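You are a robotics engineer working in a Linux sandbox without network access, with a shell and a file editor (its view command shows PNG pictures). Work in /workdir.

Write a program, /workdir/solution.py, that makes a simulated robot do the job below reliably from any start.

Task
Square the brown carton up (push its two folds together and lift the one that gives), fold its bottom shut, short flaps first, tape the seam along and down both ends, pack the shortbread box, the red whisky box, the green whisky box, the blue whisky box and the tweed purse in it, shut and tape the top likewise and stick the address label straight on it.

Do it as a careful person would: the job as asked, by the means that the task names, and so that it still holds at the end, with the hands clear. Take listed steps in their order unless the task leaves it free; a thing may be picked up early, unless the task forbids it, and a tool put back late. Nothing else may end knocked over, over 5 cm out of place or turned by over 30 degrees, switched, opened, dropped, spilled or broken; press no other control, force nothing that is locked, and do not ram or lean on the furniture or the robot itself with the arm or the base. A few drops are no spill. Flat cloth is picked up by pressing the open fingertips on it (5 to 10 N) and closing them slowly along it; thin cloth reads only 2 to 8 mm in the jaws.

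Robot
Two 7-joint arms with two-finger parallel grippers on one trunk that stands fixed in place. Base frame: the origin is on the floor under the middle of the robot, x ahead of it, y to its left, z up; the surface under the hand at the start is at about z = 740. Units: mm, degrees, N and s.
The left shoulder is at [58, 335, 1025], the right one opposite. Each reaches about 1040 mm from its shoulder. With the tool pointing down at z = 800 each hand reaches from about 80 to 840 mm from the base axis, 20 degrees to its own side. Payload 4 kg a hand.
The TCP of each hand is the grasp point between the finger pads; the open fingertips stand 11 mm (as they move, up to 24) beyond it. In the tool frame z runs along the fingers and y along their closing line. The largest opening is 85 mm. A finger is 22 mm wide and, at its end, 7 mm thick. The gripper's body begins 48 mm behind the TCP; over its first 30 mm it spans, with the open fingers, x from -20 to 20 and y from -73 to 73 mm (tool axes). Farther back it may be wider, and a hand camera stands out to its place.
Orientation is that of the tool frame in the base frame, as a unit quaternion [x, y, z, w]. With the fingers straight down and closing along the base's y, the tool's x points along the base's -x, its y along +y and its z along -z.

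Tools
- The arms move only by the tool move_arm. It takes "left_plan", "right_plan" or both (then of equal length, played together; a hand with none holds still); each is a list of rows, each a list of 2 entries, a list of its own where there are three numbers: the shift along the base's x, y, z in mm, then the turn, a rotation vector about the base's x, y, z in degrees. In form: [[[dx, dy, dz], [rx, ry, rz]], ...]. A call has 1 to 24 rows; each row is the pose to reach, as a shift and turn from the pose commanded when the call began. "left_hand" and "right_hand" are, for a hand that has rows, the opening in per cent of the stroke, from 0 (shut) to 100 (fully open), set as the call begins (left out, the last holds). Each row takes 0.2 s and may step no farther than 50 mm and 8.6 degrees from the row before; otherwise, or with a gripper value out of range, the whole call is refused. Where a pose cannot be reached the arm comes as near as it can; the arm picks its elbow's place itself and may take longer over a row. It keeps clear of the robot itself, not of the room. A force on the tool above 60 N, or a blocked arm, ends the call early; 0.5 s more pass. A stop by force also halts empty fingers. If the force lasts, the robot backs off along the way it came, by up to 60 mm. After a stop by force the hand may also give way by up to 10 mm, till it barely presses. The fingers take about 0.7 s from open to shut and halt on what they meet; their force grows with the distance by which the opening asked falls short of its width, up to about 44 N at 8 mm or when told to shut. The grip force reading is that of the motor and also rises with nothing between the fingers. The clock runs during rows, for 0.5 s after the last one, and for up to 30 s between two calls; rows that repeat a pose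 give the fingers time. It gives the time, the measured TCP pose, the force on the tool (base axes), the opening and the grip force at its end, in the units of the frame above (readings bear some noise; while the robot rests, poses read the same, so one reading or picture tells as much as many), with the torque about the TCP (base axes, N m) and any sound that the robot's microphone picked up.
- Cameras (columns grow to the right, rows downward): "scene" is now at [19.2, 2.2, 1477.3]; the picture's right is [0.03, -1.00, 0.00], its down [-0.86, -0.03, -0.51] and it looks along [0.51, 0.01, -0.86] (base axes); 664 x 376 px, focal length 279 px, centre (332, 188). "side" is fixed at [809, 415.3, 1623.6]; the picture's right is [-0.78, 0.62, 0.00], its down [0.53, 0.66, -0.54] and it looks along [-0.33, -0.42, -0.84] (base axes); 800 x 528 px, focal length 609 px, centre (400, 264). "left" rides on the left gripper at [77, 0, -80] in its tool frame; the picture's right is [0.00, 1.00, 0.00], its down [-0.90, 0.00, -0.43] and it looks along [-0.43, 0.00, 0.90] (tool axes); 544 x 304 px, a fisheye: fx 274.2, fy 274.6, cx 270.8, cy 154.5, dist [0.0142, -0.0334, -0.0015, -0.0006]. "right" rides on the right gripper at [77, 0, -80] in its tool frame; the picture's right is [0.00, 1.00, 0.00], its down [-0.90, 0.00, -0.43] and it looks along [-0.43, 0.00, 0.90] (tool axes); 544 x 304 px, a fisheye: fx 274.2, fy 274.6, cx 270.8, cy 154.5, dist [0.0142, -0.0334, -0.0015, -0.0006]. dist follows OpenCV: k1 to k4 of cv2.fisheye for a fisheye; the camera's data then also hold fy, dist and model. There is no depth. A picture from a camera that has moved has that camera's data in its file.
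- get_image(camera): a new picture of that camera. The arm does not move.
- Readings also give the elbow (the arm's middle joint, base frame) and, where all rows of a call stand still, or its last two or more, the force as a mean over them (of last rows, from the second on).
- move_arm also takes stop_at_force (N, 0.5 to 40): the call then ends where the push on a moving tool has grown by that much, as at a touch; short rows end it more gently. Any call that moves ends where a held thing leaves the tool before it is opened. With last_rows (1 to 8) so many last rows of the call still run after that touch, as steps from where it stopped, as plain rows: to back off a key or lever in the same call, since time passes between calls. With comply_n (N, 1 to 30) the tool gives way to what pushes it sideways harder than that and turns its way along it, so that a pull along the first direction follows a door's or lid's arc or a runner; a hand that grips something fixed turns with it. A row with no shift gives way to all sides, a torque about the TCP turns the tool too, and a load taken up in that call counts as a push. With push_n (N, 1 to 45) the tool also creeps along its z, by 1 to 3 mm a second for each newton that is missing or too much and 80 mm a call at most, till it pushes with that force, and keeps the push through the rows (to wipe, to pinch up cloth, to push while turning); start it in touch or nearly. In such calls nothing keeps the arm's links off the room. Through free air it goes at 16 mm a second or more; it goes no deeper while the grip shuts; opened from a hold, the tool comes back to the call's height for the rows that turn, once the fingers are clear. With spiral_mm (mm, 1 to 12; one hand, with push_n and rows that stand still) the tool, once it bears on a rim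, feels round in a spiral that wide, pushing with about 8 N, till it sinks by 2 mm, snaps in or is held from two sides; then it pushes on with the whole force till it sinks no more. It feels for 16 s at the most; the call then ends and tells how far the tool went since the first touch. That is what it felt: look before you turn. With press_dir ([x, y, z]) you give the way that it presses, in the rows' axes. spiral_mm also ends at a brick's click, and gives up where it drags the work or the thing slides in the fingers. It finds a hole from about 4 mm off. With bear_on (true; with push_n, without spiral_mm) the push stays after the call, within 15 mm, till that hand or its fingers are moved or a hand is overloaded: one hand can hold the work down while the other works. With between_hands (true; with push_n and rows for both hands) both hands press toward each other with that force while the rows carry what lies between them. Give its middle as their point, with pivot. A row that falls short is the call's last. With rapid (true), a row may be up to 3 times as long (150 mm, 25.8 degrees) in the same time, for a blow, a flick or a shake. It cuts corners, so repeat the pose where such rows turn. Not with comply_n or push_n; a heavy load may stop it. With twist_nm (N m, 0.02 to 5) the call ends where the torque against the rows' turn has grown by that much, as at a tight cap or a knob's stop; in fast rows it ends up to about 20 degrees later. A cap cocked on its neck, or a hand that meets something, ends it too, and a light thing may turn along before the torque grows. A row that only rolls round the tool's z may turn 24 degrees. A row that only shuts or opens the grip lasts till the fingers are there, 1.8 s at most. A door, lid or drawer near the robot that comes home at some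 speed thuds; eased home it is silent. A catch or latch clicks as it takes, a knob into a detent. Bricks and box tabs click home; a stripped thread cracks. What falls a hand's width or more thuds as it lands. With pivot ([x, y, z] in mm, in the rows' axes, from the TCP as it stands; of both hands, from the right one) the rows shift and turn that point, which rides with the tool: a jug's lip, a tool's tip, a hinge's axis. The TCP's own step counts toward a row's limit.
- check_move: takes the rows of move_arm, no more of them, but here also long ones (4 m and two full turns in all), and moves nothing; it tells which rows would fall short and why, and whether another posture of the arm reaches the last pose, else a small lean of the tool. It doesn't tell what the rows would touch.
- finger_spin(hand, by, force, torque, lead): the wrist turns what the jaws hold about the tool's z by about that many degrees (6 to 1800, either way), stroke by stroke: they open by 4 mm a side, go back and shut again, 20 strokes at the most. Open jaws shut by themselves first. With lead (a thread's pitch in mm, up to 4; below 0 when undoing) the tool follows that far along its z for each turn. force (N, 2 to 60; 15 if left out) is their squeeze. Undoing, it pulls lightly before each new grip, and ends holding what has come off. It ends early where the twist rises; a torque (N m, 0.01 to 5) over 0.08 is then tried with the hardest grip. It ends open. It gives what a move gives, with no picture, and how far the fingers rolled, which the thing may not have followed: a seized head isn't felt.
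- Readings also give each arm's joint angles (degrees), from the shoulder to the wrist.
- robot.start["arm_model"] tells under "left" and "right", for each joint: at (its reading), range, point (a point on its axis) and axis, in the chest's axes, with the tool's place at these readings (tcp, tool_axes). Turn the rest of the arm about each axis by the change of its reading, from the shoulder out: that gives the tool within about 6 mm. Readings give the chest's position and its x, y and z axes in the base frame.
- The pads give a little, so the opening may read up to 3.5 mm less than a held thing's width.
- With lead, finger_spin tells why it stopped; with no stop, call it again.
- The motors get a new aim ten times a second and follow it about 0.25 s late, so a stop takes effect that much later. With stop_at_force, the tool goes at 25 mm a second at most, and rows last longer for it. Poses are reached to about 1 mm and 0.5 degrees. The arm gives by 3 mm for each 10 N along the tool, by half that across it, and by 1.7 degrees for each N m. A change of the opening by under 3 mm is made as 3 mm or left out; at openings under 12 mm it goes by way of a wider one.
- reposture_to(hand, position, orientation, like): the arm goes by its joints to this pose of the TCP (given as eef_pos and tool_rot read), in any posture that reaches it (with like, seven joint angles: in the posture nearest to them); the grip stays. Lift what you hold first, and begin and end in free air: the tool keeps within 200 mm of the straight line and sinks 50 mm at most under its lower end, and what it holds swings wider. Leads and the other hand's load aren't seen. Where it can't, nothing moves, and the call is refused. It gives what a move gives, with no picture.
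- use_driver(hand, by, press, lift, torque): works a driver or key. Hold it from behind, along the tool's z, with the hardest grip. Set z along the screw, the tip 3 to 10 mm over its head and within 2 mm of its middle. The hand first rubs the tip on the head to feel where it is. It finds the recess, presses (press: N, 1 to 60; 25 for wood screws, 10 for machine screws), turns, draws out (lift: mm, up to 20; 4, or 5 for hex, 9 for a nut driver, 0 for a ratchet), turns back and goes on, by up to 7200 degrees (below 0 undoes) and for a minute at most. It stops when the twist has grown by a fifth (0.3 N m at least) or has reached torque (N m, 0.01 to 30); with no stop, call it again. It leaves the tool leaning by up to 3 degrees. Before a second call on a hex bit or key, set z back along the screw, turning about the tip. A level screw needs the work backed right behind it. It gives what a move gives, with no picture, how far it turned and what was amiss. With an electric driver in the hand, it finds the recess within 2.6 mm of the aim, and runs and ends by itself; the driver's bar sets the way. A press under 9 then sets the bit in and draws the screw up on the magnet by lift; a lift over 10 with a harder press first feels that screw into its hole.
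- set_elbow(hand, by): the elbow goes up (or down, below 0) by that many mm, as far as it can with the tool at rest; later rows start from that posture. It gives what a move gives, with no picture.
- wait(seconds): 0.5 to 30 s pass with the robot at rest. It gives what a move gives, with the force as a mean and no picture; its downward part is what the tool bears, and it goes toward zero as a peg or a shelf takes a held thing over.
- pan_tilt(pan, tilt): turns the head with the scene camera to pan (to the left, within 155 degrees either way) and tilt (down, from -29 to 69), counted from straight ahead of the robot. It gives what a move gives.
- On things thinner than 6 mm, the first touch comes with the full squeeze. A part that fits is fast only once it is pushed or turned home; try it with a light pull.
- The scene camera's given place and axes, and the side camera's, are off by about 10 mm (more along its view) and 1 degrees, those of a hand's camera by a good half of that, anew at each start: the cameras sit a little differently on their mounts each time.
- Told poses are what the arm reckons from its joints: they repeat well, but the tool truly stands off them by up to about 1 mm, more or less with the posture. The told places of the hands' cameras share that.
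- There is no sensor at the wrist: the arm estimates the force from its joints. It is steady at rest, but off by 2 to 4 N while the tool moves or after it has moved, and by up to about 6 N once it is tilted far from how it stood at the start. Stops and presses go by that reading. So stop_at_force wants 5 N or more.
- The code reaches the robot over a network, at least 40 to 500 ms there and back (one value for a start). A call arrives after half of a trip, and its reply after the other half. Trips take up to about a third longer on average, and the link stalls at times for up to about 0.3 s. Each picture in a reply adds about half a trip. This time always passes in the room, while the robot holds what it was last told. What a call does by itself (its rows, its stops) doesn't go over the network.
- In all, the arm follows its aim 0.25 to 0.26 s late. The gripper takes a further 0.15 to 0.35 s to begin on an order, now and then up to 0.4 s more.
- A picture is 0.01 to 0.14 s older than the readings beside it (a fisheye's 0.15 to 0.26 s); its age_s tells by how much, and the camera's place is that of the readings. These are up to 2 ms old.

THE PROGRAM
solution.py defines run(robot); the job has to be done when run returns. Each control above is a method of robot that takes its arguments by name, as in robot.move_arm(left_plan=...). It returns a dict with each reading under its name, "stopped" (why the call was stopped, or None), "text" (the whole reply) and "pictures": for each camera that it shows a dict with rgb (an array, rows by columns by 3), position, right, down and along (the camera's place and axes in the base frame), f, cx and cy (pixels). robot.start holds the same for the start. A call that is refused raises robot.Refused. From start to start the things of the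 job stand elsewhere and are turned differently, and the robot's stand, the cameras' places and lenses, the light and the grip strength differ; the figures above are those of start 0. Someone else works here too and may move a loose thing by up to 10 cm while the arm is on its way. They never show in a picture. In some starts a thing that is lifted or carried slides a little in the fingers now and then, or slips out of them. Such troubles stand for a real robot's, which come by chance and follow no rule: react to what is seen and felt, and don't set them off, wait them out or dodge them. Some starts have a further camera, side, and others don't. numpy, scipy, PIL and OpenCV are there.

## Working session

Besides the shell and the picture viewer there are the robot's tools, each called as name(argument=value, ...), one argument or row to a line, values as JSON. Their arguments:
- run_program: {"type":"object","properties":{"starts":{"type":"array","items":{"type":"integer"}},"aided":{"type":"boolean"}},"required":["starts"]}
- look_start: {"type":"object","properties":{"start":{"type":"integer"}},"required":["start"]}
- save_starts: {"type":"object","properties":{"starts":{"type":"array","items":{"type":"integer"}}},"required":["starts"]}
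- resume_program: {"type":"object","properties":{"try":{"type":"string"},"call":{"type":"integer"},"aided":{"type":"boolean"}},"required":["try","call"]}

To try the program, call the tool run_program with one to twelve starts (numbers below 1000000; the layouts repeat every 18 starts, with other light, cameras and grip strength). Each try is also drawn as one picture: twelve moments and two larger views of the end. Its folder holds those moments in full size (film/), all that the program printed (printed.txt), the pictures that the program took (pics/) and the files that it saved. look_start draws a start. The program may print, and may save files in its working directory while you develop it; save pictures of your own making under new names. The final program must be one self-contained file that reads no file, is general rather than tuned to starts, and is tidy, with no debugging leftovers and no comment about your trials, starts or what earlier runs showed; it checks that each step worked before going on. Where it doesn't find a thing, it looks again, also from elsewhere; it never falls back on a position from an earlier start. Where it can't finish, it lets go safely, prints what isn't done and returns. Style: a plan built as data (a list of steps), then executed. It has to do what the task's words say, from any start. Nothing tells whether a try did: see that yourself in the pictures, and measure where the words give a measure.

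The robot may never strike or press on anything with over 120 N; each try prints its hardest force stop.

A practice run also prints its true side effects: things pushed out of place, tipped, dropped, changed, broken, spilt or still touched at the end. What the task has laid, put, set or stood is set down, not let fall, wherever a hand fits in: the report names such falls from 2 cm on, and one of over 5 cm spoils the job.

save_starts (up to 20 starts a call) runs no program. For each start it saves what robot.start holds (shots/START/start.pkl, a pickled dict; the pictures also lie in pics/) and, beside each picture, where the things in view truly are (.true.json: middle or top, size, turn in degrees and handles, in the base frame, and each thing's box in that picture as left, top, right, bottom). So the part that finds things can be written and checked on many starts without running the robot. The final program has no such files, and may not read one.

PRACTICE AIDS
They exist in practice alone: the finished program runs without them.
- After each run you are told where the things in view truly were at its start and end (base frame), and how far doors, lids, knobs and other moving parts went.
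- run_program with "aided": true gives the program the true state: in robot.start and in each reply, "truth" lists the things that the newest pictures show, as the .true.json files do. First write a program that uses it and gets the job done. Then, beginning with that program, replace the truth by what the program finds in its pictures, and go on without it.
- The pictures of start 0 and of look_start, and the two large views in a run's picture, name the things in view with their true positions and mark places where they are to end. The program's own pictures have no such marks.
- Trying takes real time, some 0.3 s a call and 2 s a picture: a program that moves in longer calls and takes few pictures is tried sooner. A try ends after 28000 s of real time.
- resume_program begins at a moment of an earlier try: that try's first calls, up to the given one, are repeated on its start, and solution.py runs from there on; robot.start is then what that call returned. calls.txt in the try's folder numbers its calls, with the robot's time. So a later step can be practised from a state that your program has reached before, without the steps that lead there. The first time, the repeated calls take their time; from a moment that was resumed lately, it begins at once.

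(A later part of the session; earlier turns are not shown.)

```bash
cd /workdir && cat src/a_core.py
```

```text
import re
from itertools import product

import cv2
import numpy as np
from scipy import ndimage
from scipy.spatial.transform import Rotation

X, Y, Z = np.eye(3)
HANDS = ("left", "right")
CAMERAS = ("scene", *HANDS)
SIDE = {"left": 1, "right": -1}
TABLE = 740.0
FURNITURE = [  # corners, counted from the table's front edge: depth, to the left, height
    ((0, -1200, -100), (900, 1200, 0)), ((690, -1200, 0), (900, 1200, 1200)),  # table and wall
    ((372, -400, 460), (900, -95, 580)), ((535, -180, 350), (900, 140, 410)),  # wall lamps
    ((425, 440, 0), (900, 1200, 275)), ((255, 400, 0), (900, 1200, 80)),  # other people's work
    ((255, 620, 0), (900, 1200, 220)), ((40, -1200, 0), (340, -400, 50)),
    ((175, -1200, 0), (340, -408, 148)), ((80, -1200, 0), (900, -660, 340))]
LONG, SHORT, FLAP, CARD = 220.0, 150.0, 75.0, 3.0  # the carton, inside its walls
HALF = np.array([LONG / 2 + CARD, SHORT / 2 + CARD, 50.5])
GOODS = {"shortbread box": (110, 55, 36), "red whisky box": (110, 36, 36), "green whisky box": (110, 36, 36),
         "blue whisky box": (110, 36, 36), "tweed purse": (90, 56, 24)}


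class Trouble(Exception):
    """A step did not work out."""


class Moved(Trouble):
    """A thing is no longer where the hands were about to take it."""


# ---------------------------------------------------------------- geometry

def vec(*v):
    return np.array(v, float)


def norm(v):
    return np.linalg.norm(v, axis=-1)


def unit(v):
    return v / norm(v)[..., None]


def sin(deg):
    return np.sin(np.radians(deg))


def cos(deg):
    return np.cos(np.radians(deg))


def wrap(deg, period=360):
    return (deg + period / 2) % period - period / 2


def turn(axis, deg):
    return Rotation.from_rotvec(unit(axis) * np.radians(deg)).as_matrix()


def axes(z, x):
    """Axes with this z, and with x as near to the given x as may be."""
    z = unit(z)
    x = unit(x - z * (x @ z))
    return np.c_[x, np.cross(z, x), z]


def pose(p=(0, 0, 0), rot=np.eye(3)):
    out = np.eye(4)
    out[:3, :3], out[:3, 3] = rot, p
    return out


def flat_pose(x, y, yaw, z=TABLE):
    return pose((x, y, z), turn(Z, yaw))


def yaw_of(frame):
    return np.degrees(np.arctan2(frame[1, 0], frame[0, 0]))


def shifted(frame, by):
    return pose(by) @ frame


def at(frame, points):
    return np.asarray(points, float) @ frame[:3, :3].T + frame[:3, 3]


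def inv(frame):
    return np.linalg.inv(frame)


def difference(a, b):
    """Shift (mm) and rotation vector (degrees) that lead from pose a to pose b."""
    spin = Rotation.from_matrix(b[:3, :3] @ a[:3, :3].T).as_rotvec()
    return b[:3, 3] - a[:3, 3], np.degrees(spin)


def between(a, b, part):
    shift, spin = difference(a, b)
    rot = Rotation.from_rotvec(np.radians(spin) * part).as_matrix()
    return pose(a[:3, 3] + shift * part, rot @ a[:3, :3])


def subdivide(paths, step, degrees):
    """Cuts paths of equal length into rows that stay in step with one another."""
    rows = [[] for _ in paths]
    for i in range(1, len(paths[0])):
        legs = [difference(p[i - 1], p[i]) for p in paths]
        n = max(1, *(int(np.ceil(max(norm(s) / step, norm(r) / degrees) - 1e-6)) for s, r in legs))
        for out, p in zip(rows, paths):
            out += [between(p[i - 1], p[i], (j + 1) / n) for j in range(n)]
    return rows


def tip_reach(width):
    """How far the fingertips stand beyond the TCP at this opening."""
    return 23.5 - 0.92 * (56.9 - np.sqrt(57.15 ** 2 - (width / 2 - 5) ** 2))


def tip_pose(point, rot, width=0):
    """The tool's pose with the middle between its fingertips at this point."""
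    return pose(point - rot[:, 2] * tip_reach(width), rot)


def viewpoint(eye, target, up):
    """The tool's pose in which its camera looks from eye at target."""
    along = unit(target - eye)
    return pose(eye, axes(along, np.cross(along, up))) @ inv(pose((77, 0, -80), axes(vec(-0.43, 0, 0.9), Y)))


# ---------------------------------------------------------------- arm model

LOW = vec(-175, -126, -175, 12, -175, -117, -175)
HIGH = vec(175, 126, 175, 145, 175, 117, 175)
SENSE = {"left": vec(-1, 1, 1, 1, 1, 1, 1), "right": vec(1, 1, -1, 1, -1, 1, -1)}
SHOULDER = {"left": vec(60, 330, 1025), "right": vec(60, -330, 1025)}
UPPER_ARM, FOREARM, HAND = 420.8, 314.4, 309.5
FLANGE = np.diag([-1.0, -1.0, 1.0])
HAND_BALLS = np.array([  # x, y, z and radius in the tool frame
    (0, 30, 0, 22), (0, -30, 0, 22), (0, 48, -55, 26), (0, -48, -55, 26), (0, 0, -85, 42),
    (78, 0, -97, 26), (-36, 0, -103, 26), (55, 22, -155, 34), (55, -22, -155, 34),
    (0, 0, -135, 42), (0, 0, -190, 46), (0, 0, -250, 48)], float)


def joint_turn(angle, about_y):
    c, s, o, i = np.cos(angle), np.sin(angle), 0 * angle, 0 * angle + 1
    terms = [c, o, s, o, i, o, -s, o, c] if about_y else [c, -s, o, s, c, o, o, o, i]
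    return np.stack(terms, -1).reshape(np.shape(angle) + (3, 3))


def forward(hand, q):
    """TCP, tool axes, elbow, wrist and joint axes for any array of postures."""
    angle = np.radians(q) * SENSE[hand]
    rot, links, joint_axes = np.eye(3), [], []
    for j in range(7):
        rot = rot @ joint_turn(angle[..., j], j % 2)
        links.append(rot[..., 2])
        joint_axes.append(rot[..., 1 if j % 2 else 2] * SENSE[hand][j])
    elbow = SHOULDER[hand] + UPPER_ARM * links[1]
    wrist = elbow + FOREARM * links[3]
    return wrist + HAND * links[6], rot @ FLANGE, elbow, wrist, np.stack(joint_axes, -2)


def tool_at(hand, q):
    return pose(*forward(hand, q)[:2])


def postures(hand, goal, step=6):
    """All postures within the joint ranges that give this pose, one per step of the elbow."""
    span = goal[:3, 3] - HAND * goal[:3, 2] - SHOULDER[hand]
    d = norm(span)
    bend = (d * d - UPPER_ARM ** 2 - FOREARM ** 2) / (2 * UPPER_ARM * FOREARM)
    if abs(bend) > 1:
        return np.zeros((0, 7))
    swing = np.radians(np.arange(-180, 180, step))[:, None]
    ring = axes(span, Z + 1e-6 * X)
    along = (UPPER_ARM ** 2 + d * d - FOREARM ** 2) / (2 * d)
    out = np.sqrt(UPPER_ARM ** 2 - along ** 2) * (np.cos(swing) * ring[:, 0] + np.sin(swing) * ring[:, 1])
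    upper = (along * ring[:, 2] + out) / UPPER_ARM
    fore = (span - upper * UPPER_ARM) / FOREARM
    q4 = np.full(len(upper), np.arccos(bend))
    q2, q1 = np.arccos(np.clip(upper[:, 2], -1, 1)), np.arctan2(upper[:, 1], upper[:, 0])
    rot = joint_turn(q1, 0) @ joint_turn(q2, 1)
    local = np.einsum("nji,nj->ni", rot, fore)
    q3 = np.arctan2(local[:, 1], local[:, 0])
    rest = (rot @ joint_turn(q3, 0) @ joint_turn(q4, 1)).transpose(0, 2, 1) @ goal[:3, :3] @ FLANGE
    found = []
    for s in (1, -1):
        q5 = np.arctan2(s * rest[:, 1, 2], s * rest[:, 0, 2])
        q6 = s * np.arccos(np.clip(rest[:, 2, 2], -1, 1))
        q7 = np.arctan2(s * rest[:, 2, 1], -s * rest[:, 2, 0])
        found.append(np.degrees(np.stack([q1, q2, q3, q4, q5, q6, q7], -1)) * SENSE[hand])
    q = np.concatenate(found)
    return q[joint_margin(q) >= 0]


def follow(hand, q, rows):
    """The postures through which rows take the arm, and by how much it misses them."""
    track, miss = [q], np.zeros(q.shape[:-1])
    for row in rows:
        for _ in range(3):
            tcp, rot, elbow, wrist, joint_axes = forward(hand, q)
            pivots = np.stack([SHOULDER[hand] + 0 * elbow] * 3 + [elbow] * 2 + [wrist] * 2, -2)
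            jac = np.concatenate([np.cross(joint_axes, tcp[..., None, :] - pivots) / 300, joint_axes], -1)
            spin = np.cross(np.swapaxes(rot, -1, -2), row[:3, :3].T).sum(-2) / 2
            error = np.concatenate([(row[:3, 3] - tcp) / 300, spin], -1)
            gram = np.swapaxes(jac, -1, -2) @ jac + 1e-3 * np.eye(6)
            q = q + np.degrees(jac @ np.linalg.solve(gram, error[..., None]))[..., 0]
        track.append(q)
        miss = np.maximum(miss, 300 * norm(error))
    return np.array(track), miss


def joint_margin(q):
    return np.minimum(q - LOW, HIGH - q).min(-1)


def arm_balls(hand, q, load=()):
    """Balls that cover the links (the first ten), the hand and what it holds."""
    tcp, rot, elbow, wrist, _ = forward(hand, q)
    links = [SHOULDER[hand] + (elbow - SHOULDER[hand]) * f for f in (0.35, 0.55, 0.75, 1)]
    links += [elbow + (wrist - elbow) * f for f in (0.22, 0.42, 0.62, 0.8, 1)] + [wrist + 55 * rot[..., 2]]
    carried = np.vstack([HAND_BALLS, *load])
    held = tcp[..., None, :] + carried[:, :3] @ np.swapaxes(rot, -1, -2)
    radii = np.r_[55, 55, 58, 68, 52, 48, 48, 50, 60, 48, carried[:, 3]]
    return np.concatenate([np.stack(links, -2), held], -2), radii


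def block(frame, low, high):
    """An obstacle: the space between two corners given in a frame."""
    low, high = vec(*low), vec(*high)
    return inv(frame @ pose((low + high) / 2)), (high - low) / 2


def distance_to(blocks, points):
    least = np.full(points.shape[:-1], 1e3)
    for into, half in blocks:
        d = np.abs(at(into, points)) - half
        least = np.minimum(least, norm(np.maximum(d, 0)) + np.minimum(d.max(-1), 0))
    return least


OWN_BODY = [block(pose(), (-60, -45, 700), (45, 45, 1420)), block(pose(), (-70, -100, 1420), (70, 100, 1560)),
            block(pose(), (-200, -420, 600), (140, 420, 745))]
OUT_OF_BOUNDS = [block(pose(), (150, -1200, 600), (1200, 1200, TABLE + 40)),
                 block(pose(), (800, -1200, 1250), (1200, 1200, 2000)),
                 block(pose(), (-900, -1200, 1650), (1200, 1200, 2400))]


# ---------------------------------------------------------------- moving the arms

class Arms:
    """Moves the arms to absolute poses, in postures that keep clear of the obstacles."""

    def __init__(self, robot):
        self.robot, self.state = robot, robot.start
        self.aim = {h: self.tool(h) for h in HANDS}
        self.load = {h: [] for h in HANDS}  # balls that cover what a hand holds
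        self.random = np.random.default_rng(0)

    def tool(self, hand):
        return pose(self.state[hand + "_eef_pos"], Rotation.from_quat(self.state[hand + "_tool_rot"]).as_matrix())

    def joints(self, hand):
        return vec(*self.state[hand + "_joint angles"])

    def force(self, hand):
        return vec(*self.state[hand + "_ft_force"])

    def width(self, hand):
        return self.state[hand + "_grip_width"]

    def wait(self, seconds):
        self.state = self.robot.wait(seconds=seconds)

    def grip(self, **widths):
        self.move(**{h: self.aim[h] for h in widths}, **{h + "_width": w for h, w in widths.items()}, hold=3)

    def move(self, left=None, right=None, left_width=None, right_width=None, step=40, degrees=7, hold=0,
             may_stop=False, **options):
        """Runs through the given poses. Returns why it stopped, which is trouble unless may_stop."""
        goals = {h: g if isinstance(g, list) else [g] for h, g in zip(HANDS, (left, right)) if g is not None}
        rows = subdivide([[self.aim[h], *g] for h, g in goals.items()], step, degrees)
        rows = {h: r + r[-1:] * hold for h, r in zip(goals, rows)}
        grips = {h + "_hand": float(np.clip(w / 0.85, 0, 100))
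                 for h, w in zip(HANDS, (left_width, right_width)) if w is not None}
        stopped = None
        while not stopped and all(rows.values()):
            plans = {h + "_plan": [[v.tolist() for v in difference(self.aim[h], row)] for row in r[:24]]
                     for h, r in rows.items()}
            self.state = self.robot.move_arm(**plans, **grips, **options)
            stopped, done, grips = self.state["stopped"], 24, {}
            self.report()
            for h, r in rows.items():
                self.aim[h] = r[:24][-1]
                off = norm(self.aim[h][:3, 3] - self.tool(h)[:3, 3])
                if off > 15 and not stopped and "push_n" not in options:
                    stopped = f"the {h} hand fell short"
                if stopped or "push_n" in options or (off > 2 and norm(self.force(h)) < 5):
                    self.aim[h] = self.tool(h)
            if stopped and "left the tool" in stopped and not any(self.load[h] for h in rows):
                stopped, done = None, max(1, int(re.search(r"row (\d+)", self.state["text"]).group(1)) - 1)
                done = min(done, len(next(iter(rows.values()))))
                rest = subdivide([[self.aim[h], *r[done:]] for h, r in rows.items()], 49, 8.4)
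                rows, done = dict(zip(rows, rest)), 0
            rows = {h: r[done:] for h, r in rows.items()}
        if stopped and not may_stop:
            raise Trouble(stopped)
        return stopped

    def report(self):
        pass

    def clearance(self, hand, q, links_only=False, other_arm=True):
        """The least gap between the arm in these postures and anything else."""
        centres, radii = arm_balls(hand, q, self.load[hand])
        other = HANDS[hand == "left"]
        blocks = OWN_BODY + [block(pose(SHOULDER[other]), (-45, -45, -290), (45, 45, 45))] + self.obstacles()
        if links_only:
            centres, radii = centres[..., :10, :], radii[:10]
        else:
            blocks += OUT_OF_BOUNDS
        gap = (distance_to(blocks, centres) - radii).min(-1)
        own_base = [block(pose(SHOULDER[hand]), (-45, -45, -290), (45, 45, 45))]
        gap = np.minimum(gap, (distance_to(own_base, centres[..., 6:, :]) - radii[6:]).min(-1))
        if other_arm:
            theirs, their_radii = arm_balls(other, self.joints(other), self.load[other])
            squares = (centres ** 2).sum(-1)[..., None] - 2 * centres @ theirs.T + (theirs ** 2).sum(-1)
            gap = np.minimum(gap, (np.sqrt(np.abs(squares)) - their_radii - radii[:, None]).min((-1, -2)))
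        return gap

    def rate(self, hand, path, push=None, lane=()):
        """Postures to begin a path in, the best first, and their costs; under 100 is sound.

        At the path's end the arm is to be strong along push, and to leave the blocks of lane free."""
        q = postures(hand, path[0])
        if not len(q):
            return q, np.array([1e4])
        track, miss = follow(hand, q, subdivide([path], 45, 9)[0])
        _, rot, elbow, _, joint_axes = forward(hand, track)
        outward = SIDE[hand] * elbow[..., 1]
        cost = 0.25 * np.maximum(0, 24 - joint_margin(track).min(0)) ** 2 + 10 * np.maximum(0, miss - 1)
        cost += 0.08 * np.maximum(0, 35 - self.clearance(hand, track, True, False).min(0)) ** 2
        cost += 0.1 * np.maximum(0, 330 - outward).max(0) + 0.02 * np.maximum(0, outward - 450).max(0)
        cost += 0.05 * np.maximum(0, 1150 - elbow[..., 2]).max(0) + 0.1 * np.maximum(0, -elbow[..., 0]).max(0)
        cost += 0.5 * np.maximum(0, np.abs(np.diff(track, axis=0)).max((0, 2), initial=0) - 12)
        if lane:
            centres, radii = arm_balls(hand, track[-1])
            cost += 0.05 * np.maximum(0, 50 - (distance_to(lane, centres) - radii)[:, :10].min(1)) ** 2
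        if push is not None:
            lever = np.abs(np.cross(joint_axes[-1, :, 4:6], (HAND + 24) * rot[-1, :, None, :, 2]) @ push).max(-1)
            cost += 3 * np.maximum(0, 50 - 9000 / lever)
        order = np.argsort(cost + 0.15 * np.abs(q - self.joints(hand)).max(1))
        return q[order], cost[order]

    def route(self, hand, goal):
        """Postures that lead to the goal by straight joint moves which keep clear, or None."""
        ends = np.array([self.joints(hand), goal])
        end_gaps = self.clearance(hand, ends)

        def free(a, b):
            q = np.linspace(a, b, int(np.abs(a - b).max() / 6) + 4)[1:-1]
            need = np.minimum(22, (end_gaps - 4 + 0.6 * np.abs(q[..., None, :] - ends).max(-1)).min(-1))
            return (self.clearance(hand, q) >= need).all(0)

        if free(ends[0], ends[1]):
            return [goal]
        ready = vec(-10, 10, -10 * SIDE[hand], 105, 0, 62, 0)
        trees = [[[q]] for q in ends]
        for spread in (8, 12, 20, 20, 30, 30, 40, 40, 50, 50) * 2:
            seeds = [np.array([branch[-1] for branch in tree]) for tree in trees]
            a, b = (s[self.random.integers(len(s), size=150)] for s in seeds)
            via = a + (b - a) * self.random.uniform(-0.2, 1.2, (150, 1)).clip(0, 1)
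            via += (ready - via) * self.random.random((150, 1)) ** 2 * (1, 1, 1, 1, 1, 1, 0)
            via = np.clip(via + self.random.normal(0, spread, via.shape), LOW + 10, HIGH - 10)
            via = via[self.clearance(hand, via) > 25]
            if not len(via):
                continue
            nearest = [norm(via[:, None] - s).argmin(1) for s in seeds]
            linked = [free(s[n], via) for s, n in zip(seeds, nearest)]
            ways = [trees[0][nearest[0][i]] + [via[i]] + trees[1][nearest[1][i]][::-1]
                    for i in np.flatnonzero(linked[0] & linked[1])]
            if ways:
                way = min(ways, key=lambda w: norm(np.diff(w, axis=0)).sum())
                for i in range(len(way) - 2, 0, -1):
                    if free(way[i - 1], way[i + 1]):
                        del way[i]
                return way[1:]
            for tree, near, ok in zip(trees, nearest, linked):
                tree += [tree[near[i]] + [via[i]] for i in np.flatnonzero(ok)]
        return None

    def reposture(self, hand, q, goal=None, splits=2):
        """A straight joint move, cut into pieces along which the tool stays near a straight line."""
        start = self.joints(hand)
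        tcp = forward(hand, np.linspace(start, q, 15))[0]
        bow = norm(tcp - np.linspace(tcp[0], tcp[-1], 15)).max()
        if bow < 150 and tcp[:, 2].min() > min(tcp[0, 2], tcp[-1, 2]) - 30:
            end = tool_at(hand, q) if goal is None else goal
            try:
                self.state = self.robot.reposture_to(hand=hand, position=end[:3, 3].tolist(), like=q.tolist(),
                                                     orientation=Rotation.from_matrix(end[:3, :3]).as_quat().tolist())
            except self.robot.Refused:
                splits -= 1
            else:
                self.report()
                self.aim[hand] = self.tool(hand)
                if self.state["stopped"]:
                    raise Trouble(self.state["stopped"])
                return goal is not None or norm(forward(hand, self.joints(hand))[2] - forward(hand, q)[2]) < 50
        return splits >= 0 and self.reposture(hand, start + 0.45 * (q - start), None, splits) \
            and self.reposture(hand, q, goal, splits)

    def travel(self, hand, *path, then=(), **needs):
        """Goes to the first pose of a path, in a posture from which the rest of it can be followed."""
        q, cost = self.rate(hand, list(path), **needs)
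        if len(then) and len(q):
            cost = cost + 0.4 * np.abs(q - then).max(1)
            q, cost = q[np.argsort(cost)], np.sort(cost)
        for goal in list(q[cost < min(cost[0] + 40, 500)][:3]) * 2 if len(q) else ():
            legs = self.route(hand, goal)
            if legs and all(self.reposture(hand, via) for via in legs[:-1]) and self.reposture(hand, goal, path[0]):
                return
        raise Trouble(f"the {hand} arm finds no way")

    def travel_both(self, paths):
        q = self.rate("left", paths["left"])[0][:1]
        if (self.clearance("left", q) < np.minimum(10, self.clearance("left", q, other_arm=False))).any():
            self.park("right")
        for h in HANDS:
            self.travel(h, *paths[h])

    def park(self, *hands):
        for h in hands:
            rest = pose((330, SIDE[h] * 400, 1080), axes(-Z, -X))
            if norm(self.tool(h)[:3, 3] - rest[:3, 3]) > 20:
                self.travel(h, rest)
```

```bash
cd /workdir && sed -n 1,400p src/c_job.py
```

```text
# ---------------------------------------------------------------- the job

def touching(point, rot, towards, width=0):
    """The tool's pose with the fingertip edge that leads in a direction at this point."""
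    lead = 11 * np.clip(30 * rot[:, 0] @ towards, -1, 1)
    return tip_pose(point - rot[:, 0] * lead, rot, width)


def raised(frame, by):
    return shifted(frame, Z * by)


class Job(Senses):

    def fixed_blocks(self):
        leaflets = block(self.room @ pose((492, 0, 0), turn(Y, 20)), (0, -1200, 0), (300, 1200, 288))
        return [block(self.room, low, high) for low, high in FURNITURE] + [leaflets]

    def label_blocks(self):
        return [block(self.label, (-57, -38, -5), (57, 38, 0)), block(self.label, (-35, -50, -75), (85, 50, -62)),
                block(self.label, (-28, -23, -75), (57, 23, 0))]

    def loose_blocks(self):
        blocks = [block(place, -vec(*GOODS[name]) / 2, vec(*GOODS[name]) / 2) for name, place in self.things.items()]
        if self.label is not None:
            blocks += self.label_blocks()
        if self.gun is not None and self.in_hand is None:
            blocks += gun_blocks(self.gun)
        return blocks

    def carton_blocks(self):
        if self.carton is None:
            return []
        low, high = self.extent()
        spread = Y * FLAP * sin(max(0, -self.flaps[1][1]))
        return [block(self.carton, low, high), block(self.carton, HALF * (-1, -1, 1) - spread, high + spread)]

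    def obstacles(self):
        return self.fixed_blocks() + self.loose_blocks() + self.carton_blocks()

    def clearance(self, hand, q, links_only=False, other_arm=True):
        """Also keeps a held gun from lying level, as it may then droop in the fingers."""
        gap = super().clearance(hand, q, links_only, other_arm)
        if hand == "right" and self.in_hand is not None and not links_only:
            gap = np.minimum(gap, 115 - 150 * np.abs(forward(hand, q)[1][..., 2, :] @ self.in_hand[2, :3]))
        return gap

    def extent(self):
        heights = [CARD + FLAP * cos(np.clip(min(angles), 0, 90)) - CARD * (min(angles) <= 0) for angles in self.flaps]
        return -HALF - Z * heights[0], HALF + Z * heights[1]

    def awkwardness(self, paths, avoid=()):
        """The cost of paths for the arms, with that of coming near things or each other, or at first near avoid."""
        balls = np.vstack([HAND_BALLS[2:], (0, 0, -HAND, 60)])
        centres = [np.array([at(p, balls[:, :3]) for p in path]) for path in paths.values()]
        gap = min((distance_to(self.fixed_blocks() + self.loose_blocks(), c) - balls[:, 3]).min() for c in centres)
        gap = min(gap, (distance_to(avoid, centres[0][:2]) - balls[:, 3]).min())
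        if len(centres) == 2:
            apart = norm(centres[0][:, :, None] - centres[1][:, None]) - balls[:, 3] - balls[:, 3:]
            gap = min(gap, apart.min() - 10)
        return sum(self.rate(h, path)[1][0] for h, path in paths.items()) + 0.5 * max(0, 10 - gap) ** 2

    def easiest(self, paths_of, *choices, avoid=()):
        """The combination of choices whose paths suit the arms best."""
        return min(product(*choices), key=lambda c: self.awkwardness(paths_of(*c), avoid))

    def both(self, path_of, **options):
        return self.move(**{h: path_of(h) for h in HANDS}, **options)

    def squeeze(self, left, right, force):
        self.move(left, right, step=50, degrees=8.5, push_n=force, between_hands=True)

    # ------------------------------------------------------------ squaring up

    def flat_merit(self, flat):
        """How well a place suits the flat carton: it and the fingers at its folds need room, the arms easy reach."""
        blocks = self.loose_blocks()
        rim = at(flat, list(product(np.linspace(-110, 260, 13), np.linspace(-125, 125, 9), [10])))
        fingers = at(flat, [(s, t * k, z) for s, t, z in ((-139, 26, 10), (288, 26, 10), (298, 49, 50)) for k in (-1, 0, 1)])
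        room = min(12, distance_to(blocks, fingers).min(), distance_to(blocks, rim).min() + 15,
                   at(inv(self.room), fingers)[:, 0].min() - 40)
        return room - max(0, abs(flat[0, 3] - 485) - 35) / 12 - max(0, abs(wrap(yaw_of(flat) + 90)) - 8) / 2

    def slide_way(self, start, goal):
        """Poses for the middle of the flat carton that swerve round the loose things."""
        rim = [(s, t, 0) for s in np.linspace(-185, 185, 13) for t in np.linspace(-125, 125, 9)]

        def way(swerve):
            return [shifted(between(start, goal, f), swerve * min(1, 4 * f, 4 - 4 * f)) for f in np.linspace(0, 1, 25)]

        def cost(swerve):
            points = np.array([at(p, rim) for p in way(swerve)])
            gaps = np.minimum(distance_to(self.loose_blocks(), points), 490 - at(inv(self.room), points)[..., 0]).min(1)
            elbow_room = norm(points.mean(1)[:, :2] - SHOULDER["left"][:2]) - 305
            return (np.maximum(0, 15 - np.r_[gaps, elbow_room]) ** 2).sum() + norm(swerve)

        return way(min(vec(*product(range(-100, 101, 20), range(-100, 101, 20), [0])), key=cost))

    def lay_flat(self):
        """Slides the flat carton under two fingertips till its folds lie left and right, and free."""
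        self.find_flat()
        places = product(range(140, 261, 15), range(0, 101, 10), range(-102, -77, 6))
        goal = max((self.room @ flat_pose(*place, 0) for place in places), key=self.flat_merit)
        centre = pose((SHORT / 2, 0, 10))
        for attempt in range(7):
            if self.flat_merit(self.flat) > self.flat_merit(goal) - 4 - attempt / 2:
                return
            start, angle = self.flat @ centre, wrap(yaw_of(goal) - yaw_of(self.flat))
            pieces = int(abs(angle) // 50 + 1)
            frames = [p @ inv(start) for p in self.slide_way(start, goal @ centre)[:24 // pieces + 1]]
            rot = turn(Z, -angle / pieces / 2) @ axes(-Z, -X)
            rows = {h: [f @ tip_pose(start[:3, 3] + rot[:, 1] * SIDE[h] * 100, rot) for f in frames] for h in HANDS}
            self.grip(left=0, right=0)
            self.travel_both({h: [raised(rows[h][0], 100), *rows[h][::4]] for h in HANDS})
            self.find_flat(within=20)
            self.both(lambda h: raised(rows[h][0], 4), step=20)
            self.both(lambda h: [rows[h][0]] * 5 + rows[h], step=12, push_n=8, press_dir=[0, 0, -1])
            self.both(lambda h: raised(self.aim[h], 150), step=25)
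            self.flat = frames[-1] @ self.flat
            self.find_flat()
        raise Trouble("the flat carton does not slide")

    def square_up(self):
        a, b = self.flat[:3, 0], self.flat[:3, 1]
        middle = self.flat[:3, 3].copy()

        def stop(s, lean, height=0.8):
            return touching(middle + a * s + Z * (height + 22 * sin(lean)), turn(b, -lean) @ axes(-Z, -a), a, 10)

        def lifter(s, height, lean=0):
            return touching(middle + a * s + Z * height, turn(b, lean) @ axes(-Z, a), -a, 10)

        def arc(angle):
            return lifter(LONG / 2 + SHORT * cos(angle) + CARD * sin(angle), SHORT * sin(angle) - 5)

        def catch(angle, sink=0, back=0):
            z, y = -cos(60) * a - sin(60) * Z, -sin(60) * a + cos(60) * Z
            corner = middle + a * (LONG / 2 + (SHORT - sink) * cos(angle)) + Z * (CARD + (SHORT - sink) * sin(angle))
            corner += CARD * (Z + a * np.tan(np.radians(90 - max(angle, 80) / 2)))
            tips = corner - 20 * (a / np.tan(np.radians(max(angle, 60))) + Z) + 20 * y
            return pose(tips - z * 22 + (a + Z) * 0.7 * back, axes(z, b))

        self.grip(left=34, right=34)
        self.travel("left", stop(-117, 6, 90), stop(-117, 6), push=a)
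        self.travel("right", lifter(266, 90, -4), lifter(266, 1, -4), push=a)
        self.find_flat(within=5)
        self.move(stop(-117, 6, 10), lifter(266, 10, -4))
        self.move([stop(-117, 6), stop(-106, 6)], [lifter(266, 1, -4), lifter(256, 1, -4)], step=5)
        for force, rise, inward, n in ((42, 12, 0, 8), (22, 35, 6, 8), (6, 6, 2, 4)):
            rows = [shifted(self.aim["right"], (Z * rise - a * inward) * (i + 1) / n) for i in range(n)]
            self.squeeze([self.aim["left"]] * n, rows, force)
        middle += a * ((at(self.tool("left"), (-11, 0, 23.5)) - middle) @ a + 111)
        angles = range(30, 86, 5)
        self.move([stop(-111 - 2 * sin(t), np.clip(t - 40, 6, 30)) for t in angles], [arc(t) for t in angles],
                  step=20, hold=12)
        self.move(right=[arc(t) for t in range(80, 19, -10)] + [lifter(265, 80)], step=25)
        self.move([stop(-122, 30), stop(-114, 30)], [lifter(265, 140), lifter(265, 200)], right_width=40, step=20)
        self.travel("right", catch(28, 0, 70), catch(90), catch(131))
        self.move(right=[catch(28, 0, 25), catch(28)], step=12)
        self.move(right=[catch(t, 2 * np.clip((t - 60) / 30, 0, 1)) for t in range(30, 97, 6)], step=20)
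        self.move(right=catch(96, 2), hold=5, push_n=20, press_dir=[0, 0, -1], bear_on=True)
        sink = catch(96)[2, 3] - self.tool("right")[2, 3] + 5
        self.move(left=stop(-124, 30), step=4)
        self.move(left=[stop(-140, 30, 45), stop(-250, 30, 200)])
        self.aim["right"] = raised(self.tool("right"), -5)
        self.move(right=[catch(t, sink * np.clip((126 - t) / 20, 0, 1)) for t in range(102, 133, 6)], step=20)
        self.wait(8)
        self.move(right=[catch(t, sink * np.clip((126 - t) / 20, 0, 0.6)) for t in range(126, 89, -6)], step=20)
        self.move(right=catch(90, 0, 70), step=15)
        self.carton = pose(middle + Z * HALF[1], axes(b, a))

    # ------------------------------------------------------------ carrying the carton between both hands

    def resting(self, frame, lift=0):
        """The carton's pose at the height at which it stands on the table."""
        low, high = self.extent()
        down = frame[2, :3]
        out = frame.copy()
        out[2, 3] = TABLE + lift - np.minimum(down * low, down * high).sum()
        return out

    def carry(self, spot, roll, swivel, leans, phases, rise):
        """Rolls and swivels the carton on to a spot, held by the walls that face left and right."""
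        start = self.carton
        k = np.argmax(np.abs((turn(Z, swivel / 2) @ start[:3, :3])[1, :2]))
        across = start[:3, k] * np.sign(start[1, k])
        frames = [self.resting(pose(start[:3, 3] + f * (spot - start[:3, 3]),
                                    turn(Z, swivel * f) @ turn(across, roll * f) @ start[:3, :3]), 10)
                  for f in np.linspace(0, 1, 16)]
        end = self.resting(frames[-1])

        def held(h, slant, frame, gap=0):
            out, down = SIDE[h] * across, turn(across, slant[1] * (np.sign(roll) or SIDE[h])) @ -Z
            rot = axes(-out * cos(slant[0]) + down * sin(slant[0]), -down)
            point = start[:3, 3] + turn(across, -roll) @ Z * rise + out * (HALF[k] + gap)
            return frame @ inv(start) @ touching(point, rot, -out, 85)

        def way(h, *slant):
            return [raised(held(h, slant, start, 40), 40), held(h, slant, start, 40),
                    *[held(h, slant, f) for f in frames[::3]],
                    held(h, slant, end, 25), raised(held(h, slant, end, 40), 40)]

        slants = {h: self.easiest(lambda *slant: {h: way(h, *slant)}, leans, phases) for h in HANDS}
        path = {h: way(h, *slants[h]) for h in HANDS}
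        self.grip(left=85, right=85)
        self.travel_both(path)
        self.find_carton(within=12)
        self.both(lambda h: path[h][1])
        self.both(lambda h: held(h, slants[h], start), step=10)
        self.squeeze([self.aim["left"]] * 5, [self.aim["right"]] * 5, 15)
        gap = {h: (self.tool(h) - held(h, slants[h], start))[:3, 3] @ across * SIDE[h] for h in HANDS}
        self.squeeze(*[[held(h, slants[h], f, gap[h]) for f in frames] for h in HANDS], 15)
        self.squeeze(*[[raised(self.aim[h], -d) for d in (3, 6, 8, 10, 11)] for h in HANDS], 12)
        self.both(lambda h: held(h, slants[h], end, gap[h] + 25), step=8)
        self.both(lambda h: path[h][-1])
        self.carton = end @ inv(start) @ shifted(start, across * (gap["left"] - gap["right"]) / 2)

    def work_spot(self):
        """A spot in easy reach of both hands, away from the loose things."""
        spots = at(self.room, list(product(range(140, 231, 10), range(-70, 101, 10), [20])))
        merit = np.minimum(distance_to(self.loose_blocks(), spots), 205) - 0.15 * np.abs(spots[:, 1])
        return spots[np.argmax(merit - 0.3 * np.maximum(0, np.abs(spots[:, 0] - 470) - 20))]

    def roll_over(self, angle, leans, phases, rise=0):
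        self.find_carton()
        across = self.carton[:3, np.argmax(np.abs(self.carton[1, :2]))]
        self.carry(self.work_spot(), angle, np.degrees(np.arctan(across[0] / across[1])), leans, phases, rise)

    def place_for_tape(self, leans, rise):
        """Swivels the carton to the place where the gun has the most room."""
        self.find_carton()
        height = self.top()[2, 3] - TABLE
        corners = np.concatenate([at(inv(into), edge_points(half, 15)[0]) for into, half in self.loose_blocks()])

        def room(place):
            top = self.room @ flat_pose(*place, height)
            crowding = max(0, 20 - distance_to([block(top, (-113, -78, -300), (113, 78, 0))], corners).min())
            elbow_room = (norm(at(top, (-85, 0, 0))[:2] - SHOULDER["left"][:2]) - 265) / 2
            return min(25, elbow_room, self.taping_room(top)) - crowding ** 2 / 15 - abs(top[1, 3]) / 30 - abs(place[2]) / 15

        places = sorted(product((135, 175), (-30, 30, 90, 150), (-18, -3, 12)), key=room)[-3:]
        place = max(((max(135, d + i), y + j, yaw + k) for d, y, yaw in places
                     for i, j, k in product((-20, 0, 20), (-25, 0, 25), (-8, 0, 8))), key=room)
        print("place", place, round(room(place)))
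        self.swivel_to(self.room @ flat_pose(*place), leans, rise)

    def place_for_label(self):
        self.find_carton()
        self.swivel_to(flat_pose(*at(self.room, (np.clip(500 - self.room[0, 3], 160, 250), 200, 0))[:2], -45), (50, 65), 10)

    def swivel_to(self, goal, leans, rise):
        while True:
            angle = wrap(yaw_of(goal) - yaw_of(self.carton), 180)
            self.carry(goal[:3, 3], 0, angle / (abs(angle) // 62 + 1), leans, (-15, 0, 15), rise)
            if abs(angle) < 62:
                return
            self.find_carton()

    # ------------------------------------------------------------ flaps

    def flap_path(self, h, long, out, lean, sway, angles, lever=52):
        """Poses that take shut fingers to a flap (2), push it through angles (13) and leave it (6).

        A flap stands upright at 0 degrees and is shut at 90."""
        top, face = self.top(), np.sign(angles[-1])
        hinge = top[:3, 3] + out * (SHORT if long else LONG) / 2 - Z * (CARD if long else 6.5)
        side = np.cross(Z, out)
        side *= np.sign(side @ (SHOULDER[h] - hinge))
        rot = axes(-out * sin(lean) - side * sin(sway) - Z * cos(lean), out)

        def on_flap(angle):
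            along, normal = Z * cos(angle) - out * sin(angle), face * (out * cos(angle) + Z * sin(angle))
            bulk = 11 * abs(rot[:, 0] @ normal) + 7 * abs(rot[:, 1] @ normal)
            return tip_pose(hinge + along * max(lever, angle / 2.4) + normal * (CARD * (face > 0) + bulk), rot)

        ready = shifted(on_flap(0), face * out * (20 + FLAP * abs(sin(angles[0]))))
        back = [on_flap(t) for t in np.linspace(angles[-1], angles[-1] - face * 65, 5)]
        return [raised(ready, 97 - lever), ready, *[on_flap(t) for t in np.linspace(0, angles[-1], 13)],
                *back, raised(back[-1], top[2, 3] + 125 - back[-1][2, 3])]

    def bend(self, long, angles, hold):
        """Pushes a pair of flaps through these angles, one with each hand."""
        self.find_carton()
        top = self.top()

        def paths(sign, lean_left, lean_right, sway):
            return {h: self.flap_path(h, long, top[:3, int(long)] * sign * SIDE[h], lean, sway, angles)
                    for h, lean in zip(HANDS, (lean_left, lean_right))}

        sideways = top[1, int(long)]
        if abs(sideways) > 0.7:
            rows = paths(*self.easiest(paths, [np.sign(sideways)], (20, 30), (20, 30), (0, 12)))
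        else:
            rows = paths(*self.easiest(paths, (1, -1), (0, 12, 24), (0, 12, 24), (0, 12)))
        self.grip(left=0, right=0)
        self.travel_both(rows)
        self.find_carton(within=8)
        self.both(lambda h: rows[h][1:15], step=15)
        self.wait(hold)
        self.both(lambda h: rows[h][15:], step=20)

    def best_flap_path(self, h, long, out, angles, aside=(0, 0, 0)):
        def paths(slant):
            return {h: [shifted(p, aside) for p in self.flap_path(h, long, out, *slant, angles, 55)]}

        return paths(*self.easiest(paths, ((24, 0), (24, 12), (30, 0), (30, 12), (18, 22))))[h]

    def shut_top(self):
        """The goods keep the short flaps from being creased hard, so a hand holds them till a long one does."""
        self.find_carton()
        top = self.top()
        b = top[:3, 1]
        rot = axes(-Z * cos(8) - b * sin(8), b)

        def span(a, angle, back=0):
            pad = a * (LONG / 2 - 63 * sin(angle) + CARD * cos(angle)) + Z * (63 * cos(angle) - 4)
            return touching(top[:3, 3] + pad + a * (back - 42.5) + b * 25, rot, -Z, 85)

        def shorts(a):
            return ([raised(span(a, 0, 20), 40), span(a, 0, 20), *[span(a, t) for t in np.linspace(0, 95, 13)]],
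                    self.best_flap_path("right", False, -a, (0, 99), -20 * b))

        left, short = min(shorts(top[:3, 0]), shorts(-top[:3, 0]),
                          key=lambda pair: self.awkwardness({h: path[:15] for h, path in zip(HANDS, pair)}))
        first = self.best_flap_path("right", True, -b, (-30, 90))
        second = self.best_flap_path("left", True, b, (-30, 92))
        self.grip(left=85, right=0)
        self.travel_both({"left": left, "right": short})
        self.find_carton(within=8)
        self.move(left[1:], short[1:15], step=15)
        self.move(right=short[15:], step=20)
        self.travel("right", *first)
        self.move(right=first[1:11], step=15)
        self.move(left=raised(left[-1], 130), step=20)
        self.move(right=first[11:15], step=15)
        self.grip(left=0)
        self.move(right=self.aim["right"], hold=5, push_n=15, press_dir=[0, 0, -1], bear_on=True)
        self.travel("left", *second)
        self.move(left=second[1:15], step=15)
        self.move(left=self.aim["left"], hold=5, push_n=13, press_dir=[0, 0, -1])
        self.wait(8)
        self.move(second[15:], first[15:], step=20)

    # ------------------------------------------------------------ taping

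    def taping_room(self, top):
        """How much room the right arm and the gun have, at the least, while taping a carton at this place."""
        path = [over_seam(top, *p) @ GUN_GRIP for p in tape_way(top)]
        q = postures("right", path[0], 12)
        if not len(q):
            return -1e3
        track, miss = follow("right", q, subdivide([path], 70, 15)[0])
        centres, radii = arm_balls("right", track, [gun_balls(GUN_GRIP)[2:]])
        shoulder = block(pose(SHOULDER["left"]), (-60, -90, -290), (120, 150, 100))
        gap = (distance_to(OWN_BODY + self.fixed_blocks() + [shoulder], centres) - radii).min((0, 2))
        return (np.minimum(gap, 4 * joint_margin(track).min(0) - 10) - 5 * np.maximum(0, miss - 3)).max()

    def tip_gun(self, *angles):
        """Rolls the gun about its handle by one of these angles, and lets it settle on its next side."""
        handle, start = pose((-195, 34.5, 0)), 90 * round(np.arctan2(*self.gun[2, 1:3]) * 2 / np.pi)
        rim = np.concatenate([at(inv(into), edge_points(half, 15)[0]) for into, half in blocks_of(gun_shape(inv(handle)))])
        down = -turn(X, start)[2]

        def rolled(roll):
            rot = turn(Z, yaw_of(self.gun)) @ turn(X, start + roll)
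            return pose((*(self.gun @ handle)[:2, 3], TABLE + 4 - (rim @ rot[2]).min()), rot)

        def paths(hand, side, angle):
            grip = pose(-8 * down, axes(down, side * X))
            way = [self.gun @ handle @ grip, *[rolled(roll) @ grip for roll in np.linspace(0, angle, 6)]]
            return {hand: [raised(way[0], 110), *way, raised(way[-1] @ pose(-70 * Z), 10)]}

        choice = h, _, angle = self.easiest(paths, HANDS, (1, -1), angles, avoid=self.carton_blocks())
        self.grip(**{h: 60})
        self.travel(h, *paths(*choice)[h])
        self.find_gun(within=25)
        _, grasp, *turning, away = paths(*choice)[h]
        self.move(**{h: [raised(grasp, 60), grasp]}, step=20)
        self.grip(**{h: 0})
        self.move(**{h: turning}, step=14, degrees=5)
        self.grip(**{h: 50})
        self.move(**{h: [away, raised(away, 150)]}, step=15)
        x, y = (rolled(angle) @ inv(handle))[:2, 3]
        self.gun = flat_pose(x, y, yaw_of(self.gun)) @ GUN_RESTS[round((start + angle) / 90) % 4]
        self.park(h)
        self.find_gun()

    def take_gun(self):
        if self.load["right"]:
            return
        self.find_gun()
        for _ in range(3):
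            if self.gun[2, 2] < -0.5:
                self.tip_gun(85, -85)
            elif self.gun[2, 2] < 0.5:
                self.tip_gun(-55 * np.sign(self.gun[2, 1]))
        if self.gun[2, 2] < 0.5:
            raise Trouble("the gun does not lie on its back")
```

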